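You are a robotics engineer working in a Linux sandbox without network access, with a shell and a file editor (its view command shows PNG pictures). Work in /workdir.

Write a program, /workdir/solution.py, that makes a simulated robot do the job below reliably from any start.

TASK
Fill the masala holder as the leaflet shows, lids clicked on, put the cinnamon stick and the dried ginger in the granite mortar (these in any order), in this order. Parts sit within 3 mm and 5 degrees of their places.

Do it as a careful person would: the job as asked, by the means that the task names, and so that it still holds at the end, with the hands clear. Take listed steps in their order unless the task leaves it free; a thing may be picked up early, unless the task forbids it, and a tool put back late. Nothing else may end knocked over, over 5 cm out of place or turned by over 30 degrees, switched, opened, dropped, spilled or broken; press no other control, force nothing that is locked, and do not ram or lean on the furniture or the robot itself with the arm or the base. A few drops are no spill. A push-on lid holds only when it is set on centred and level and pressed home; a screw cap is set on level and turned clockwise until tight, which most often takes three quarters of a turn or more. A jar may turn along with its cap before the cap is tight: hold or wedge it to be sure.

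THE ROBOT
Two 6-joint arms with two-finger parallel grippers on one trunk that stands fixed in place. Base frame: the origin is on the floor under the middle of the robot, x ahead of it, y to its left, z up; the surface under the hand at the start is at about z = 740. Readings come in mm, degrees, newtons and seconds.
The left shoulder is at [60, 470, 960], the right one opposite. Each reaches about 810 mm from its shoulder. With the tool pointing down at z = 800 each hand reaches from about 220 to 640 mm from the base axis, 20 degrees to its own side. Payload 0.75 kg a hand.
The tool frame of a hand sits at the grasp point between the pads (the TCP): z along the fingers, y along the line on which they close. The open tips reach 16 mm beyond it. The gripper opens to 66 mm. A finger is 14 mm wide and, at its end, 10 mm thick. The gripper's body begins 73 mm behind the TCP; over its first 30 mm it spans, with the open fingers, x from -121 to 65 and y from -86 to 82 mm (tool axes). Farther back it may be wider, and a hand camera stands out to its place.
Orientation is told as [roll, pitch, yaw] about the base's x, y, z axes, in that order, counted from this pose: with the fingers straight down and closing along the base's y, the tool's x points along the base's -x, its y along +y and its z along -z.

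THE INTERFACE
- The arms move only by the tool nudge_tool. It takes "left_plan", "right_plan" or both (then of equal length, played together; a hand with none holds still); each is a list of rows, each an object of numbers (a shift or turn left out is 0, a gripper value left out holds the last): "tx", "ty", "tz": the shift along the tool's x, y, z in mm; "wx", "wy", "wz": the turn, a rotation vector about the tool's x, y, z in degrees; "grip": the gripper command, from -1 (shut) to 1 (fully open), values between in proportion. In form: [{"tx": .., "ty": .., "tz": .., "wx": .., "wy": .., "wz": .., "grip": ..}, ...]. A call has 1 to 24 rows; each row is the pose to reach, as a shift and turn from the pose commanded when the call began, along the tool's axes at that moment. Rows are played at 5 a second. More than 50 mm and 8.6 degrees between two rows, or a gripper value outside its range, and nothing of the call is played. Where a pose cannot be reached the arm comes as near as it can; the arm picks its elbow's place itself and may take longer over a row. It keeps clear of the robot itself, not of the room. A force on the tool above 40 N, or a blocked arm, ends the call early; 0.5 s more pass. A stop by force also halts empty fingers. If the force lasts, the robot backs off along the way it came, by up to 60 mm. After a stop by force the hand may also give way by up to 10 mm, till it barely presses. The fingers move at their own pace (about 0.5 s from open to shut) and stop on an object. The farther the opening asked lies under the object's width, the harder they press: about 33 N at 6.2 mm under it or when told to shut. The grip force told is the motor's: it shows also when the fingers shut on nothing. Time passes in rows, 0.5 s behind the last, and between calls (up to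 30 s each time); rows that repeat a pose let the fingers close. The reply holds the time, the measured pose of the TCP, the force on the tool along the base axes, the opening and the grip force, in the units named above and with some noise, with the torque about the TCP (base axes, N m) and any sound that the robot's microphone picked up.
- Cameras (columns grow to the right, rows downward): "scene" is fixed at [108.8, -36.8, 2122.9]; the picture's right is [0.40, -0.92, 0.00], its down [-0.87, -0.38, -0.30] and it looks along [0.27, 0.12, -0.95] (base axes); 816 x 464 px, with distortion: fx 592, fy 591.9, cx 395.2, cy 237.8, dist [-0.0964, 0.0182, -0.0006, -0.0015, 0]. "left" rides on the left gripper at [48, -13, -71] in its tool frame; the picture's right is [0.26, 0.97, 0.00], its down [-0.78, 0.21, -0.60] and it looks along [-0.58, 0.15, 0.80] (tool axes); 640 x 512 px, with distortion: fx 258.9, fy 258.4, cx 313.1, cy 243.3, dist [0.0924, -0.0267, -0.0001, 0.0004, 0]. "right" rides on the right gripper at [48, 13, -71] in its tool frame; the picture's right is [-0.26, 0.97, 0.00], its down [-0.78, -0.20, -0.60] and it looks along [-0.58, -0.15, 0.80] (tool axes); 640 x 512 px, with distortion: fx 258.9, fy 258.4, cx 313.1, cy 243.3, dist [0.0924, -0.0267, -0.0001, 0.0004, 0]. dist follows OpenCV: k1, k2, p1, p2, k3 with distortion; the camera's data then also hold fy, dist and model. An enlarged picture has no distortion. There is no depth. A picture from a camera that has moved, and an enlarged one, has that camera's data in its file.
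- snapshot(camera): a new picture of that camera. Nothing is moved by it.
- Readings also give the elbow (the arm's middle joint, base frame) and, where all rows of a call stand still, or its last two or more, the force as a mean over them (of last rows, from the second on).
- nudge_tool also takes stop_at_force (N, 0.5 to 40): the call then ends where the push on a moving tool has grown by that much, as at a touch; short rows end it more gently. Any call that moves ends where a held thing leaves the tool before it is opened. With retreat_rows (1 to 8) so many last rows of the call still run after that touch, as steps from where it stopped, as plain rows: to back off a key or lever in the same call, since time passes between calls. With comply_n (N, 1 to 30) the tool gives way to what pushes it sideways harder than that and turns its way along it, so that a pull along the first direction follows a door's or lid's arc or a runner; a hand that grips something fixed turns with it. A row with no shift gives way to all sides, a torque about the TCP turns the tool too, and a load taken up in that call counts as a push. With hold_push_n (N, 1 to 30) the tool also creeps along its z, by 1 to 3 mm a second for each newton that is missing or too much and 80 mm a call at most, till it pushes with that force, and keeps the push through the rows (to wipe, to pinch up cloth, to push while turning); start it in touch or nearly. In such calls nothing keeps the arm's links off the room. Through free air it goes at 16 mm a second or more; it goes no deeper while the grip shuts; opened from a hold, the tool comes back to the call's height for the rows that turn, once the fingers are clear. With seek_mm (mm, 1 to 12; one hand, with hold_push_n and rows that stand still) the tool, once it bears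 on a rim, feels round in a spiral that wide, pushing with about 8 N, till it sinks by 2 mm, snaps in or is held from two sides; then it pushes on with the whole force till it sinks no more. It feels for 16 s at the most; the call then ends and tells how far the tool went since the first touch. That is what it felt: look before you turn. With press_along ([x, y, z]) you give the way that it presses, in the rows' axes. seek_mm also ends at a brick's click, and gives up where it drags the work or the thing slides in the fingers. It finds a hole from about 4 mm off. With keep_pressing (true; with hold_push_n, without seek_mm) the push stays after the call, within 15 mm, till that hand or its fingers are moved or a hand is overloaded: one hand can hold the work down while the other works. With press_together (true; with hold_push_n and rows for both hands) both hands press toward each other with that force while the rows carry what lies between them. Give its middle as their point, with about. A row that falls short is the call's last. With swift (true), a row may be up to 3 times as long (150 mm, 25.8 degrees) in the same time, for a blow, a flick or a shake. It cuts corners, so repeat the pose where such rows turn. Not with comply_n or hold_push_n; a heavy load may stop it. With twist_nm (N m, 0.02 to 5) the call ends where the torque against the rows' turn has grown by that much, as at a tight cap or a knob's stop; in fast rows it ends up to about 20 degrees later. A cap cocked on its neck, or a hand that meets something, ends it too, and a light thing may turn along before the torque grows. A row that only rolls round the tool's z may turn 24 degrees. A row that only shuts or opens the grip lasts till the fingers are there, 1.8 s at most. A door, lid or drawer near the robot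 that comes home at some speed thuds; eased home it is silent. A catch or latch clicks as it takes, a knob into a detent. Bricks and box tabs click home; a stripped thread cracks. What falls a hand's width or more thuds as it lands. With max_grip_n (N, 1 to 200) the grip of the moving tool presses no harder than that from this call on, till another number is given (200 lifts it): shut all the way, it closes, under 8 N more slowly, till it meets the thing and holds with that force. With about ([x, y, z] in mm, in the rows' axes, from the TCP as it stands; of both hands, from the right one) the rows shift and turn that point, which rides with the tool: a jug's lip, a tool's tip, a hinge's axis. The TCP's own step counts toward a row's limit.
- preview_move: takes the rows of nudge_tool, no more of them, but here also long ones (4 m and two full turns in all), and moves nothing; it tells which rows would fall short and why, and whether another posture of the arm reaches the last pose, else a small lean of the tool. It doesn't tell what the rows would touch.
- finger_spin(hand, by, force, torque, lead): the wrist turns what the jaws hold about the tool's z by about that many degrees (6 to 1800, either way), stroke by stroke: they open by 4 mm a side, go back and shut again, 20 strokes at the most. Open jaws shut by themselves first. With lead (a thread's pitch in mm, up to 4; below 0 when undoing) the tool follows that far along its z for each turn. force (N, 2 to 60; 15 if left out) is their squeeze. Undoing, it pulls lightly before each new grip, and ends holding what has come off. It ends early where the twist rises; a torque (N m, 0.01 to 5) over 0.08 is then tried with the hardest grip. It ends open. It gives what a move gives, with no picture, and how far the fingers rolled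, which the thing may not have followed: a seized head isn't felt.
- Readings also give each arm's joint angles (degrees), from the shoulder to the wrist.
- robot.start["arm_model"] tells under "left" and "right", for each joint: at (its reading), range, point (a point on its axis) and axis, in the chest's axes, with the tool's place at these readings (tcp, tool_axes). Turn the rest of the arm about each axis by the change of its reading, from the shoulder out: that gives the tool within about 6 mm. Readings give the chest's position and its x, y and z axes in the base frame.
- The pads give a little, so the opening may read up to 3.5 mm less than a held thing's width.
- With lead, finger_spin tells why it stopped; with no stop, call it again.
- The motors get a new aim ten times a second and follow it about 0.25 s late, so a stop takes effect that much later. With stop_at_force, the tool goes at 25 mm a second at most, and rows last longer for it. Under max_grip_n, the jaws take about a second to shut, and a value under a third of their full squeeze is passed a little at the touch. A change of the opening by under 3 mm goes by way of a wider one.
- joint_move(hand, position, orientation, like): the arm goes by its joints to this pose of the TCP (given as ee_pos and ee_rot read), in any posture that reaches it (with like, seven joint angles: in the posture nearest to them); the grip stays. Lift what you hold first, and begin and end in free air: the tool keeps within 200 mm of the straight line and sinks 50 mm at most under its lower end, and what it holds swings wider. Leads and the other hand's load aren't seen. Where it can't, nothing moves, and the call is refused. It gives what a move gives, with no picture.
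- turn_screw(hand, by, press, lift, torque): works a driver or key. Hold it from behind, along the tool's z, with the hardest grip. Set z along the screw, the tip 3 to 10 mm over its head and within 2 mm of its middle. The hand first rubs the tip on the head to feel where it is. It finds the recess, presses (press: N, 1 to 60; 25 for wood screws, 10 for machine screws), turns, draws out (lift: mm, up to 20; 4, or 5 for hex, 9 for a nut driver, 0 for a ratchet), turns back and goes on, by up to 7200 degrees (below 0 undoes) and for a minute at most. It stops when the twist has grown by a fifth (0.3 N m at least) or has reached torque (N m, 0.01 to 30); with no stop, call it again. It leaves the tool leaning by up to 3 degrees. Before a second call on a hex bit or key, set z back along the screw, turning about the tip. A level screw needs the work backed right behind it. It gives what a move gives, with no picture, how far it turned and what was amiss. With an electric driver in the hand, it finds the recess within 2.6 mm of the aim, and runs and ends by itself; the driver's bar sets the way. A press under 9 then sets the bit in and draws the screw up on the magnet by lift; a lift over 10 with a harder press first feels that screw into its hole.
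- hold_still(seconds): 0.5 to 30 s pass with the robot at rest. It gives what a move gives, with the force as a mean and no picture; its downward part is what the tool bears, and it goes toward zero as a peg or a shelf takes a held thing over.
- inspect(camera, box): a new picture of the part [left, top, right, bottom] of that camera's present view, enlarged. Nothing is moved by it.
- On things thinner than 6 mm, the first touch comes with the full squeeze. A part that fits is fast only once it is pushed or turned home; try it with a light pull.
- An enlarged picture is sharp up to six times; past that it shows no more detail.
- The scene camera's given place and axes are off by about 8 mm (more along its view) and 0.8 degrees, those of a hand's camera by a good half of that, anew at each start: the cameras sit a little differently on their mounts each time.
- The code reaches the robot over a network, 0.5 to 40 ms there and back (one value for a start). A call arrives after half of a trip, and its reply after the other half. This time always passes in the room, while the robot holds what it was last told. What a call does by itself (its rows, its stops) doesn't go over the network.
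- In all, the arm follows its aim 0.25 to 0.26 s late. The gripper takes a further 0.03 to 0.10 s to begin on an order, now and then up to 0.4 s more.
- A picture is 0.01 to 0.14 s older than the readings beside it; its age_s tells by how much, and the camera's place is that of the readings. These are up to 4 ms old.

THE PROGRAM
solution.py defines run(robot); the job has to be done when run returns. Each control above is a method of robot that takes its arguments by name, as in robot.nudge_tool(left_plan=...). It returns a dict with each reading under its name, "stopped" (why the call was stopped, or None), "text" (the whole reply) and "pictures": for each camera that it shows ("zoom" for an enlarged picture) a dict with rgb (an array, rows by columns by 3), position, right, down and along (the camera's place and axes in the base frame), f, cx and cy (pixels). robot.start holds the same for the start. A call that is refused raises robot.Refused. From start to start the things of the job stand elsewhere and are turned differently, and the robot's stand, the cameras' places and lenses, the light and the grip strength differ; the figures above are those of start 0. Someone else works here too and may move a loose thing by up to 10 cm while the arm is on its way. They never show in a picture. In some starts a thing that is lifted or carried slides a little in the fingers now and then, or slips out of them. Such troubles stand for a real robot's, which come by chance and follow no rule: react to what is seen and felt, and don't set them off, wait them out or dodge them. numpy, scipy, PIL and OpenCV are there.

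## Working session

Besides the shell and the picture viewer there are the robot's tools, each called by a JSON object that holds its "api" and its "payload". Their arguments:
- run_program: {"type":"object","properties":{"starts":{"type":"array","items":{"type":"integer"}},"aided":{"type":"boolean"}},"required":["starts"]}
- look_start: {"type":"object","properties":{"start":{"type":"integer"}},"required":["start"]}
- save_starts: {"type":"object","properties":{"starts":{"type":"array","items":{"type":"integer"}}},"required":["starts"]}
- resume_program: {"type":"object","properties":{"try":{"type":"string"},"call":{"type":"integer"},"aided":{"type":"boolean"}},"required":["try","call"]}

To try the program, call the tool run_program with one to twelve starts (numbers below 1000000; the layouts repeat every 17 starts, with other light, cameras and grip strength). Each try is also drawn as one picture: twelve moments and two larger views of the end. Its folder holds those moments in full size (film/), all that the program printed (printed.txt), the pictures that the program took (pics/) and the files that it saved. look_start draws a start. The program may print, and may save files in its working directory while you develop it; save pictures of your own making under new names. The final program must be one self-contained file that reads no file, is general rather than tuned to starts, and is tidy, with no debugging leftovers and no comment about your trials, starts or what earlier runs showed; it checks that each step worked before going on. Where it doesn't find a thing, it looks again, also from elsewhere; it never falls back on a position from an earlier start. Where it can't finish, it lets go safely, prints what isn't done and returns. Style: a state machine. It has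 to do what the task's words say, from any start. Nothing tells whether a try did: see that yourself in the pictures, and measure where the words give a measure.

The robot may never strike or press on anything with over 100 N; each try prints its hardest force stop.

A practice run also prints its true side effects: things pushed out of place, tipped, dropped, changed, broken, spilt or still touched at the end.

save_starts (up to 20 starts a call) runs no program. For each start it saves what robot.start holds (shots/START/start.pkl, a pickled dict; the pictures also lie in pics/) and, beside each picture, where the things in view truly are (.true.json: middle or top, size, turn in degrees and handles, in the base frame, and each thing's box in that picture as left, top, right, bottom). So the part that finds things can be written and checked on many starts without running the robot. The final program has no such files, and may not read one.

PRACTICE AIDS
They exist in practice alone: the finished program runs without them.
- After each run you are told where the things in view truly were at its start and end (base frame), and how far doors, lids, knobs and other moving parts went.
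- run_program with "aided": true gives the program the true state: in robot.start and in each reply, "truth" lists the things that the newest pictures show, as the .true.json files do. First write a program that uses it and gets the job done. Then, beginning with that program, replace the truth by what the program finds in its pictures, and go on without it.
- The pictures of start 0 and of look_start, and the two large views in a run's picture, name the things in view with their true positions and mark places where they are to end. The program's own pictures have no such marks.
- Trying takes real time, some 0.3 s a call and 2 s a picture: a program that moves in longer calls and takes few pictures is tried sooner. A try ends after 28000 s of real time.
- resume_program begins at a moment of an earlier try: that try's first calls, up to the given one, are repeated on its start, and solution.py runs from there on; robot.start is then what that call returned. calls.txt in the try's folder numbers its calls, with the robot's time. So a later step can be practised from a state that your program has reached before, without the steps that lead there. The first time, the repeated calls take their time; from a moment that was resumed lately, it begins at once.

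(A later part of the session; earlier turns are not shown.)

{"api": "run_program", "payload": {"starts": [56,205,50,44,21,27,18,20]}}

```text
start 56: the program ran to its end; ended at 184 s after 86 calls; force stops 0; side effects: none; picture: runs/025_start56/film.png
truly, at the start (base frame, mm): teak masala holder middle [497.0, 68.0, 756.0], turned -90.0 degrees; clove tin middle [572.0, 501.0, 770.0], turned 171.0 degrees; cardamom tin middle [335.0, 298.0, 772.0], turned 130.0 degrees; pepper tin middle [625.0, 296.0, 772.0], turned -132.0 degrees; tea leaf tin middle [344.0, 214.0, 772.0], turned 3.0 degrees; granite mortar middle [452.0, -177.0, 773.0], turned 90.0 degrees; granite pestle middle [570.0, -212.0, 760.0], turned -90.0 degrees; wooden scoop middle [406.0, -286.0, 755.0], turned -118.0 degrees; steel tin lid middle [721.0, 365.0, 747.0], turned -57.0 degrees; steel tin lid middle [612.0, 405.0, 753.0], turned 117.0 degrees; steel tin lid middle [507.0, 507.0, 751.0], turned -178.0 degrees; steel tin lid middle [376.0, 449.0, 753.0], turned -95.0 degrees; cinnamon stick middle [341.0, -161.0, 754.0], turned -45.0 degrees; dried ginger middle [328.0, -60.0, 754.0], turned 140.0 degrees; cream work board middle [482.0, 68.0, 745.0], turned -90.0 degrees
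truly, at the end (base frame, mm): teak masala holder middle [497.0, 68.0, 756.0], turned -90.0 degrees; clove tin middle [572.0, 501.0, 770.0], turned 171.0 degrees; cardamom tin middle [335.0, 298.0, 772.0], turned 130.0 degrees; pepper tin middle [625.0, 296.0, 772.0], turned -132.0 degrees; tea leaf tin middle [344.0, 214.0, 772.0], turned 3.0 degrees; granite mortar middle [452.0, -177.0, 773.0], turned 90.0 degrees; granite pestle middle [570.0, -212.0, 760.0], turned -90.0 degrees; wooden scoop middle [406.0, -286.0, 755.0], turned -118.0 degrees; steel tin lid middle [721.0, 365.0, 747.0], turned -57.0 degrees; steel tin lid middle [612.0, 405.0, 753.0], turned 117.0 degrees; steel tin lid middle [507.0, 507.0, 751.0], turned -178.0 degrees; steel tin lid middle [376.0, 449.0, 753.0], turned -95.0 degrees; cinnamon stick middle [341.0, -161.0, 754.0], turned -45.0 degrees; dried ginger middle [328.0, -60.0, 754.0], turned 140.0 degrees
Setback: 'NoneType' object is not iterable
Setback: 'NoneType' object is not iterable
Setback: 'NoneType' object is not iterable
Setback: 'NoneType' object is not iterable
Setback: 'NoneType' object is not iterable
Setback: 'NoneType' object is not iterable
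Setback: 'NoneType' object is not iterable
Setback: 'NoneType' object is not iterable
Setback: 'NoneType' object is not iterable
Setback: 'NoneType' object is not iterable
Setback: 'NoneType' object is not iterable
Setback: 'NoneType' object is not iterable
Not done: clove tin in its well
Not done: cardamom tin in its well
Not done: pepper tin in its well
Not done: tea tin in its well
Not done: lid on the clove tin
Not done: lid on the cardamom tin
Not done: lid on the pepper tin
Not done: lid on the tea tin
Not done: mortar in its recess
Not done: pestle in its slot
Not done: scoop in its slot
Not done: cinnamon in the mortar
Not done: ginger in the mortar

start 205: the program ran to its end; ended at 174 s after 96 calls; force stops 0; side effects: none; picture: runs/025_start205/film.png
truly, at the start (base frame, mm): teak masala holder middle [497.0, -32.0, 756.0], turned -90.0 degrees; clove tin middle [356.0, 126.0, 772.0], turned 179.0 degrees; cardamom tin middle [346.0, 354.0, 772.0], turned -101.0 degrees; pepper tin middle [449.0, 235.0, 772.0], turned -141.0 degrees; tea leaf tin middle [645.0, 370.0, 772.0], turned -52.0 degrees; granite mortar middle [458.0, -310.0, 773.0], turned -16.0 degrees; granite pestle middle [570.0, -312.0, 760.0], turned -90.0 degrees; wooden scoop middle [325.0, -292.0, 755.0], turned 118.0 degrees; steel tin lid middle [539.0, 358.0, 753.0], turned 80.0 degrees; steel tin lid middle [721.0, 291.0, 747.0], turned -3.0 degrees; steel tin lid middle [685.0, 120.0, 751.0], turned -29.0 degrees; steel tin lid middle [455.0, 375.0, 753.0], turned -97.0 degrees; cinnamon stick middle [309.0, 268.0, 754.0], turned -96.0 degrees; dried ginger middle [322.0, -185.0, 754.0], turned -2.0 degrees; cream work board middle [482.0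, -32.0, 745.0], turned -90.0 degrees
truly, at the end (base frame, mm): teak masala holder middle [497.0, -32.0, 756.0], turned -90.0 degrees; clove tin middle [356.0, 126.0, 772.0], turned 179.0 degrees; cardamom tin middle [346.0, 354.0, 772.0], turned -101.0 degrees; pepper tin middle [449.0, 235.0, 772.0], turned -141.0 degrees; tea leaf tin middle [645.0, 370.0, 772.0], turned -52.0 degrees; granite mortar middle [458.0, -310.0, 773.0], turned -16.0 degrees; granite pestle middle [570.0, -312.0, 760.0], turned -90.0 degrees; wooden scoop middle [325.0, -292.0, 755.0], turned 118.0 degrees; steel tin lid middle [539.0, 358.0, 753.0], turned 80.0 degrees; steel tin lid middle [721.0, 291.0, 747.0], turned -3.0 degrees; steel tin lid middle [685.0, 120.0, 751.0], turned -29.0 degrees; steel tin lid middle [455.0, 375.0, 753.0], turned -97.0 degrees; cinnamon stick middle [309.0, 268.0, 754.0], turned -96.0 degrees; dried ginger middle [322.0, -185.0, 754.0], turned -2.0 degrees
Setback: 'NoneType' object is not iterable
Setback: 'NoneType' object is not iterable
Setback: 'NoneType' object is not iterable
Setback: 'NoneType' object is not iterable
Setback: 'NoneType' object is not iterable
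Setback: 'NoneType' object is not iterable
Setback: 'NoneType' object is not iterable
Setback: 'NoneType' object is not iterable
Setback: 'NoneType' object is not iterable
Setback: 'NoneType' object is not iterable
Setback: 'NoneType' object is not iterable
Setback: 'NoneType' object is not iterable
Not done: clove tin in its well
Not done: cardamom tin in its well
Not done: pepper tin in its well
Not done: tea tin in its well
Not done: lid on the clove tin
Not done: lid on the cardamom tin
Not done: lid on the pepper tin
Not done: lid on the tea tin
Not done: mortar in its recess
Not done: pestle in its slot
Not done: scoop in its slot
Not done: cinnamon in the mortar
Not done: ginger in the mortar

start 50: the program ran to its end; ended at 857 s after 559 calls; force stops 0; side effects: none; picture: runs/025_start50/film.png
truly, at the start (base frame, mm): teak masala holder middle [447.0, 68.0, 756.0], turned -90.0 degrees; clove tin middle [359.0, 501.0, 770.0], turned -83.0 degrees; cardamom tin middle [408.0, 381.0, 772.0], turned -63.0 degrees; pepper tin middle [262.0, 453.0, 772.0], turned -104.0 degrees; tea leaf tin middle [263.0, 244.0, 772.0], turned -52.0 degrees; granite mortar middle [402.0, -177.0, 773.0], turned 90.0 degrees; granite pestle middle [520.0, -212.0, 760.0], turned -90.0 degrees; wooden scoop middle [601.0, -99.0, 755.0], turned 77.0 degrees; steel tin lid middle [430.0, 458.0, 753.0], turned 0.0 degrees; steel tin lid middle [674.0, 169.0, 747.0], turned 1.0 degrees; steel tin lid middle [602.0, 268.0, 753.0], turned -156.0 degrees; steel tin lid middle [570.0, 461.0, 753.0], turned -83.0 degrees; cinnamon stick middle [586.0, 155.0, 754.0], turned -90.0 degrees; dried ginger middle [282.0, 134.0, 754.0], turned 6.0 degrees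; cream work board middle [432.0, 68.0, 745.0], turned -90.0 degrees
truly, at the end (base frame, mm): teak masala holder middle [447.0, 68.0, 756.0], turned -90.0 degrees; clove tin middle [513.0, 187.0, 780.0], turned -126.0 degrees; cardamom tin middle [512.0, 108.0, 780.0], turned -136.0 degrees; pepper tin middle [512.0, 29.0, 780.0], turned -4.0 degrees; tea leaf tin middle [513.0, -51.0, 780.0], turned 39.0 degrees; granite mortar middle [401.0, 152.0, 781.0], turned -148.0 degrees; granite pestle middle [427.0, -8.0, 768.0], turned -90.0 degrees; wooden scoop middle [372.0, -7.0, 763.0], turned -91.0 degrees; steel tin lid middle [512.0, 108.0, 803.0], turned -38.0 degrees; steel tin lid middle [513.0, 187.0, 803.0], turned -8.0 degrees; steel tin lid middle [513.0, -51.0, 803.0], turned -145.0 degrees; steel tin lid middle [512.0, 29.0, 803.0], turned -127.0 degrees; cinnamon stick middle [401.0, 152.0, 779.0], turned -44.0 degrees; dried ginger middle [403.0, 152.0, 795.0], turned -45.0 degrees
Setback: the lid is no longer in sight

start 44: the program ran to its end; ended at 857 s after 585 calls; force stops 0; side effects: none; picture: runs/025_start44/film.png
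truly, at the start (base frame, mm): teak masala holder middle [553.0, -13.0, 756.0], turned -5.0 degrees; clove tin middle [562.0, 154.0, 772.0], turned 42.0 degrees; cardamom tin middle [658.0, 170.0, 772.0], turned -115.0 degrees; pepper tin middle [468.0, 263.0, 772.0], turned -168.0 degrees; tea leaf tin middle [716.0, 350.0, 766.0], turned 150.0 degrees; granite mortar middle [335.0, -270.0, 773.0], turned 170.0 degrees; granite pestle middle [570.0, -262.0, 760.0], turned -90.0 degrees; wooden scoop middle [454.0, -343.0, 755.0], turned 96.0 degrees; steel tin lid middle [335.0, 240.0, 753.0], turned 82.0 degrees; steel tin lid middle [397.0, 335.0, 753.0], turned -11.0 degrees; steel tin lid middle [643.0, 259.0, 753.0], turned -6.0 degrees; steel tin lid middle [460.0, 419.0, 753.0], turned 50.0 degrees; cinnamon stick middle [348.0, 172.0, 754.0], turned -79.0 degrees; dried ginger middle [516.0, -167.0, 754.0], turned 157.0 degrees; cream work board middle [482.0, 18.0, 745.0], turned -90.0 degrees
truly, at the end (base frame, mm): teak masala holder middle [513.0, -27.0, 756.0], turned 3.0 degrees; clove tin middle [391.0, 33.0, 780.0], turned 22.0 degrees; cardamom tin middle [470.0, 37.0, 780.0], turned -135.0 degrees; pepper tin middle [551.0, 42.0, 780.0], turned -141.0 degrees; tea leaf tin middle [629.0, 45.0, 780.0], turned 133.0 degrees; granite mortar middle [432.0, -77.0, 781.0], turned 179.0 degrees; granite pestle middle [588.0, -46.0, 768.0], turned 3.0 degrees; wooden scoop middle [592.0, -96.0, 763.0], turned 3.0 degrees; steel tin lid middle [391.0, 33.0, 803.0], turned 89.0 degrees; steel tin lid middle [470.0, 37.0, 803.0], turned -16.0 degrees; steel tin lid middle [629.0, 45.0, 803.0], turned 7.0 degrees; steel tin lid middle [551.0, 42.0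, 803.0], turned 96.0 degrees; cinnamon stick middle [431.0, -76.0, 779.0], turned -133.0 degrees; dried ginger middle [431.0, -79.0, 795.0], turned -138.0 degrees

start 21: the program ran to its end; ended at 857 s after 599 calls; force stops 0; side effects: none; picture: runs/025_start21/film.png
truly, at the start (base frame, mm): teak masala holder middle [461.0, 61.0, 756.0], turned -87.0 degrees; clove tin middle [349.0, 466.0, 772.0], turned 38.0 degrees; cardamom tin middle [347.0, 332.0, 772.0], turned 25.0 degrees; pepper tin middle [308.0, 203.0, 772.0], turned 162.0 degrees; tea leaf tin middle [553.0, 353.0, 772.0], turned 49.0 degrees; granite mortar middle [388.0, -180.0, 773.0], turned -88.0 degrees; granite pestle middle [546.0, -215.0, 760.0], turned -87.0 degrees; wooden scoop middle [325.0, -278.0, 755.0], turned -149.0 degrees; steel tin lid middle [546.0, 522.0, 747.0], turned -4.0 degrees; steel tin lid middle [633.0, 184.0, 752.0], turned -58.0 degrees; steel tin lid middle [428.0, 469.0, 753.0], turned -84.0 degrees; steel tin lid middle [627.0, 273.0, 752.0], turned -30.0 degrees; cinnamon stick middle [466.0, -141.0, 754.0], turned 138.0 degrees; dried ginger middle [283.0, -38.0, 754.0], turned 45.0 degrees; cream work board middle [446.0, 61.0, 745.0], turned -87.0 degrees
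truly, at the end (base frame, mm): teak masala holder middle [461.0, 61.0, 756.0], turned -87.0 degrees; clove tin middle [521.0, 183.0, 780.0], turned -4.0 degrees; cardamom tin middle [524.0, 104.0, 780.0], turned 5.0 degrees; pepper tin middle [528.0, 24.0, 780.0], turned 106.0 degrees; tea leaf tin middle [532.0, -56.0, 780.0], turned -25.0 degrees; granite mortar middle [410.0, 143.0, 781.0], turned 27.0 degrees; granite pestle middle [440.0, -13.0, 768.0], turned -87.0 degrees; wooden scoop middle [391.0, -19.0, 763.0], turned -88.0 degrees; steel tin lid middle [532.0, -56.0, 803.0], turned 23.0 degrees; steel tin lid middle [521.0, 183.0, 803.0], turned -66.0 degrees; steel tin lid middle [524.0, 104.0, 803.0], turned -122.0 degrees; steel tin lid middle [528.0, 24.0, 803.0], turned -46.0 degrees; cinnamon stick middle [411.0, 143.0, 779.0], turned 137.0 degrees; dried ginger middle [412.0, 143.0, 795.0], turned -46.0 degrees

start 27: the program ran to its end; ended at 836 s after 574 calls; force stops 0; side effects: none; picture: runs/025_start27/film.png
truly, at the start (base frame, mm): teak masala holder middle [553.0, -13.0, 756.0], turned -5.0 degrees; clove tin middle [562.0, 154.0, 772.0], turned 42.0 degrees; cardamom tin middle [658.0, 170.0, 772.0], turned -115.0 degrees; pepper tin middle [468.0, 263.0, 772.0], turned -168.0 degrees; tea leaf tin middle [716.0, 350.0, 766.0], turned 150.0 degrees; granite mortar middle [335.0, -270.0, 773.0], turned 170.0 degrees; granite pestle middle [570.0, -262.0, 760.0], turned -90.0 degrees; wooden scoop middle [454.0, -343.0, 755.0], turned 96.0 degrees; steel tin lid middle [335.0, 240.0, 753.0], turned 82.0 degrees; steel tin lid middle [397.0, 335.0, 753.0], turned -11.0 degrees; steel tin lid middle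 [643.0, 259.0, 753.0], turned -6.0 degrees; steel tin lid middle [460.0, 419.0, 753.0], turned 50.0 degrees; cinnamon stick middle [348.0, 172.0, 754.0], turned -79.0 degrees; dried ginger middle [516.0, -167.0, 754.0], turned 157.0 degrees; cream work board middle [482.0, 18.0, 745.0], turned -90.0 degrees
truly, at the end (base frame, mm): teak masala holder middle [515.0, -23.0, 756.0], turned 4.0 degrees; clove tin middle [392.0, 34.0, 780.0], turned 18.0 degrees; cardamom tin middle [470.0, 39.0, 780.0], turned -135.0 degrees; pepper tin middle [551.0, 47.0, 780.0], turned -141.0 degrees; tea leaf tin middle [631.0, 53.0, 780.0], turned 135.0 degrees; granite mortar middle [435.0, -76.0, 781.0], turned 171.0 degrees; granite pestle middle [591.0, -41.0, 768.0], turned 4.0 degrees; wooden scoop middle [596.0, -91.0, 763.0], turned 5.0 degrees; steel tin lid middle [392.0, 34.0, 803.0], turned 90.0 degrees; steel tin lid middle [470.0, 39.0, 803.0], turned -15.0 degrees; steel tin lid middle [631.0, 53.0, 803.0], turned 9.0 degrees; steel tin lid middle [551.0, 47.0, 803.0], turned 96.0 degrees; cinnamon stick middle [434.0, -76.0, 779.0], turned -60.0 degrees; dried ginger middle [435.0, -75.0, 795.0], turned -131.0 degrees
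Setback: the clove tin is not where it was

start 18: the program ran to its end; ended at 940 s after 692 calls; force stops 0; side effects: none; picture: runs/025_start18/film.png
truly, at the start (base frame, mm): teak masala holder middle [497.0, -32.0, 756.0], turned -90.0 degrees; clove tin middle [356.0, 126.0, 772.0], turned 179.0 degrees; cardamom tin middle [346.0, 354.0, 772.0], turned -101.0 degrees; pepper tin middle [449.0, 235.0, 772.0], turned -141.0 degrees; tea leaf tin middle [645.0, 370.0, 772.0], turned -52.0 degrees; granite mortar middle [458.0, -310.0, 773.0], turned -16.0 degrees; granite pestle middle [570.0, -312.0, 760.0], turned -90.0 degrees; wooden scoop middle [325.0, -292.0, 755.0], turned 118.0 degrees; steel tin lid middle [539.0, 358.0, 753.0], turned 80.0 degrees; steel tin lid middle [721.0, 291.0, 747.0], turned -3.0 degrees; steel tin lid middle [685.0, 120.0, 751.0], turned -29.0 degrees; steel tin lid middle [455.0, 375.0, 753.0], turned -97.0 degrees; cinnamon stick middle [309.0, 268.0, 754.0], turned -96.0 degrees; dried ginger middle [322.0, -185.0, 754.0], turned -2.0 degrees; cream work board middle [482.0, -32.0, 745.0], turned -90.0 degrees
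truly, at the end (base frame, mm): teak masala holder middle [497.0, -32.0, 756.0], turned -90.0 degrees; clove tin middle [563.0, 89.0, 780.0], turned 161.0 degrees; cardamom tin middle [562.0, 9.0, 780.0], turned -21.0 degrees; pepper tin middle [562.0, -73.0, 780.0], turned 140.0 degrees; tea leaf tin middle [562.0, -152.0, 780.0], turned -121.0 degrees; granite mortar middle [451.0, 52.0, 781.0], turned -16.0 degrees; granite pestle middle [475.0, -106.0, 768.0], turned -90.0 degrees; wooden scoop middle [423.0, -109.0, 763.0], turned -89.0 degrees; steel tin lid middle [563.0, 89.0, 803.0], turned 56.0 degrees; steel tin lid middle [562.0, -152.0, 803.0], turned -64.0 degrees; steel tin lid middle [562.0, 9.0, 803.0], turned -70.0 degrees; steel tin lid middle [562.0, -73.0, 803.0], turned -144.0 degrees; cinnamon stick middle [453.0, 57.0, 792.0], turned -49.0 degrees; dried ginger middle [452.0, 52.0, 779.0], turned 135.0 degrees

start 20: the program ran to its end; ended at 776 s after 564 calls; force stops 0; side effects: none; picture: runs/025_start20/film.png
truly, at the start (base frame, mm): teak masala holder middle [497.0, 18.0, 756.0], turned -90.0 degrees; clove tin middle [371.0, 235.0, 772.0], turned 60.0 degrees; cardamom tin middle [333.0, 70.0, 772.0], turned 66.0 degrees; pepper tin middle [360.0, 386.0, 772.0], turned -15.0 degrees; tea leaf tin middle [355.0, 155.0, 772.0], turned -95.0 degrees; granite mortar middle [477.0, -334.0, 773.0], turned -130.0 degrees; granite pestle middle [570.0, -262.0, 760.0], turned -90.0 degrees; wooden scoop middle [328.0, -285.0, 755.0], turned -68.0 degrees; steel tin lid middle [724.0, 267.0, 747.0], turned -129.0 degrees; steel tin lid middle [519.0, 447.0, 752.0], turned -17.0 degrees; steel tin lid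 middle [682.0, 92.0, 751.0], turned 22.0 degrees; steel tin lid middle [562.0, 257.0, 753.0], turned 125.0 degrees; cinnamon stick middle [382.0, 312.0, 754.0], turned -164.0 degrees; dried ginger middle [306.0, 272.0, 754.0], turned -140.0 degrees; cream work board middle [482.0, 18.0, 745.0], turned -90.0 degrees
truly, at the end (base frame, mm): teak masala holder middle [494.0, 20.0, 756.0], turned -90.0 degrees; clove tin middle [560.0, 141.0, 780.0], turned 62.0 degrees; cardamom tin middle [559.0, 61.0, 780.0], turned 113.0 degrees; pepper tin middle [561.0, -20.0, 780.0], turned 55.0 degrees; tea leaf tin middle [560.0, -100.0, 780.0], turned -103.0 degrees; granite mortar middle [447.0, 104.0, 781.0], turned -172.0 degrees; granite pestle middle [474.0, -54.0, 768.0], turned -90.0 degrees; wooden scoop middle [420.0, -57.0, 763.0], turned -90.0 degrees; steel tin lid middle [561.0, -20.0, 803.0], turned -156.0 degrees; steel tin lid middle [560.0, -100.0, 803.0], turned -95.0 degrees; steel tin lid middle [560.0, 141.0, 803.0], turned 78.0 degrees; steel tin lid middle [559.0, 61.0, 803.0], turned 129.0 degrees; cinnamon stick middle [448.0, 105.0, 779.0], turned 136.0 degrees; dried ginger middle [447.0, 107.0, 795.0], turned 136.0 degrees
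Setback: the clove tin is not where it was
```

```bash
cd /workdir && ls runs | tail -20 && grep -n -B2 -A25 "Traceback" runs/025_start56/out.txt | head -80
```

```text
019_start47
019_start48
019_start58
020_start42
021_start35
021_start44
021_start45
021_start49
021_start50
021_start51
021_start56
021_start59
025_start18
025_start20
025_start205
025_start21
025_start27
025_start44
025_start50
025_start56
10-    22 holder [470.9  48. ] -89.9 mor(425,-197,746/0) sco(379,-305,746/0)
11- 140.4 survey
12:SETBACK TypeError("'NoneType' object is not iterable") Traceback (most recent call last):
13-  File "solution.py", line 1874, in run
14-    state = state()
15-  File "solution.py", line 1954, in survey
16-    if not self.world.take_in(self.top_view(self.surveyor)):
17-                              ~~~~~~~~~~~~~^^^^^^^^^^^^^^^
18-  File "solution.py", line 1934, in top_view
19-    self.travel(arm, goal, opening=0)
20-    ~~~~~~~~~~~^^^^^^^^^^^^^^^^^^^^^^
21-  File "solution.py", line 1918, in travel
22-    arm.run_along(route(arm, goal, self.planner().terrain(), self.held), 36 if self.held is None else 24, **options)
23-                                   ~~~~~~~~~~~~~~~~~~~~~~^^
24-  File "solution.py", line 1622, in terrain
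25-    return Terrain(self.world, [thing for thing in (*self.world.things, *self.placed, *more) if thing not in without])
26-  File "solution.py", line 1406, in __init__
27-    columns += [(post, (0, 0), 0, 5, BOARD_TOP + 12) for post in world.posts]
28-                                                                 ^^^^^^^^^^^
29-TypeError: 'NoneType' object is not iterable
30-
31- 140.4 recover
32- 151.9 survey
33:SETBACK TypeError("'NoneType' object is not iterable") Traceback (most recent call last):
34-  File "solution.py", line 1874, in run
35-    state = state()
36-  File "solution.py", line 1954, in survey
37-    if not self.world.take_in(self.top_view(self.surveyor)):
38-                              ~~~~~~~~~~~~~^^^^^^^^^^^^^^^
39-  File "solution.py", line 1934, in top_view
40-    self.travel(arm, goal, opening=0)
41-    ~~~~~~~~~~~^^^^^^^^^^^^^^^^^^^^^^
42-  File "solution.py", line 1918, in travel
43-    arm.run_along(route(arm, goal, self.planner().terrain(), self.held), 36 if self.held is None else 24, **options)
44-                                   ~~~~~~~~~~~~~~~~~~~~~~^^
45-  File "solution.py", line 1622, in terrain
46-    return Terrain(self.world, [thing for thing in (*self.world.things, *self.placed, *more) if thing not in without])
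47-  File "solution.py", line 1406, in __init__
48-    columns += [(post, (0, 0), 0, 5, BOARD_TOP + 12) for post in world.posts]
49-                                                                 ^^^^^^^^^^^
50-TypeError: 'NoneType' object is not iterable
51-
52- 151.9 recover
53- 154.8 survey
54:SETBACK TypeError("'NoneType' object is not iterable") Traceback (most recent call last):
55-  File "solution.py", line 1874, in run
56-    state = state()
57-  File "solution.py", line 1954, in survey
58-    if not self.world.take_in(self.top_view(self.surveyor)):
59-                              ~~~~~~~~~~~~~^^^^^^^^^^^^^^^
60-  File "solution.py", line 1934, in top_view
61-    self.travel(arm, goal, opening=0)
62-    ~~~~~~~~~~~^^^^^^^^^^^^^^^^^^^^^^
63-  File "solution.py", line 1918, in travel
64-    arm.run_along(route(arm, goal, self.planner().terrain(), self.held), 36 if self.held is None else 24, **options)
65-                                   ~~~~~~~~~~~~~~~~~~~~~~^^
66-  File "solution.py", line 1622, in terrain
67-    return Terrain(self.world, [thing for thing in (*self.world.things, *self.placed, *more) if thing not in without])
68-  File "solution.py", line 1406, in __init__
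69-    columns += [(post, (0, 0), 0, 5, BOARD_TOP + 12) for post in world.posts]
70-                                                                 ^^^^^^^^^^^
71-TypeError: 'NoneType' object is not iterable
72-
73- 154.8 recover
74- 157.8 survey
75:SETBACK TypeError("'NoneType' object is not iterable") Traceback (most recent call last):
76-  File "solution.py", line 1874, in run
77-    state = state()
78-  File "solution.py", line 1954, in survey
79-    if not self.world.take_in(self.top_view(self.surveyor)):
80-                              ~~~~~~~~~~~~~^^^^^^^^^^^^^^^
81-  File "solution.py", line 1934, in top_view
82-    self.travel(arm, goal, opening=0)
83-    ~~~~~~~~~~~^^^^^^^^^^^^^^^^^^^^^^
84-  File "solution.py", line 1918, in travel
85-    arm.run_along(route(arm, goal, self.planner().terrain(), self.held), 36 if self.held is None else 24, **options)
86-                                   ~~~~~~~~~~~~~~~~~~~~~~^^
87-  File "solution.py", line 1622, in terrain
88-    return Terrain(self.world, [thing for thing in (*self.world.things, *self.placed, *more) if thing not in without])
89-  File "solution.py", line 1406, in __init__
```

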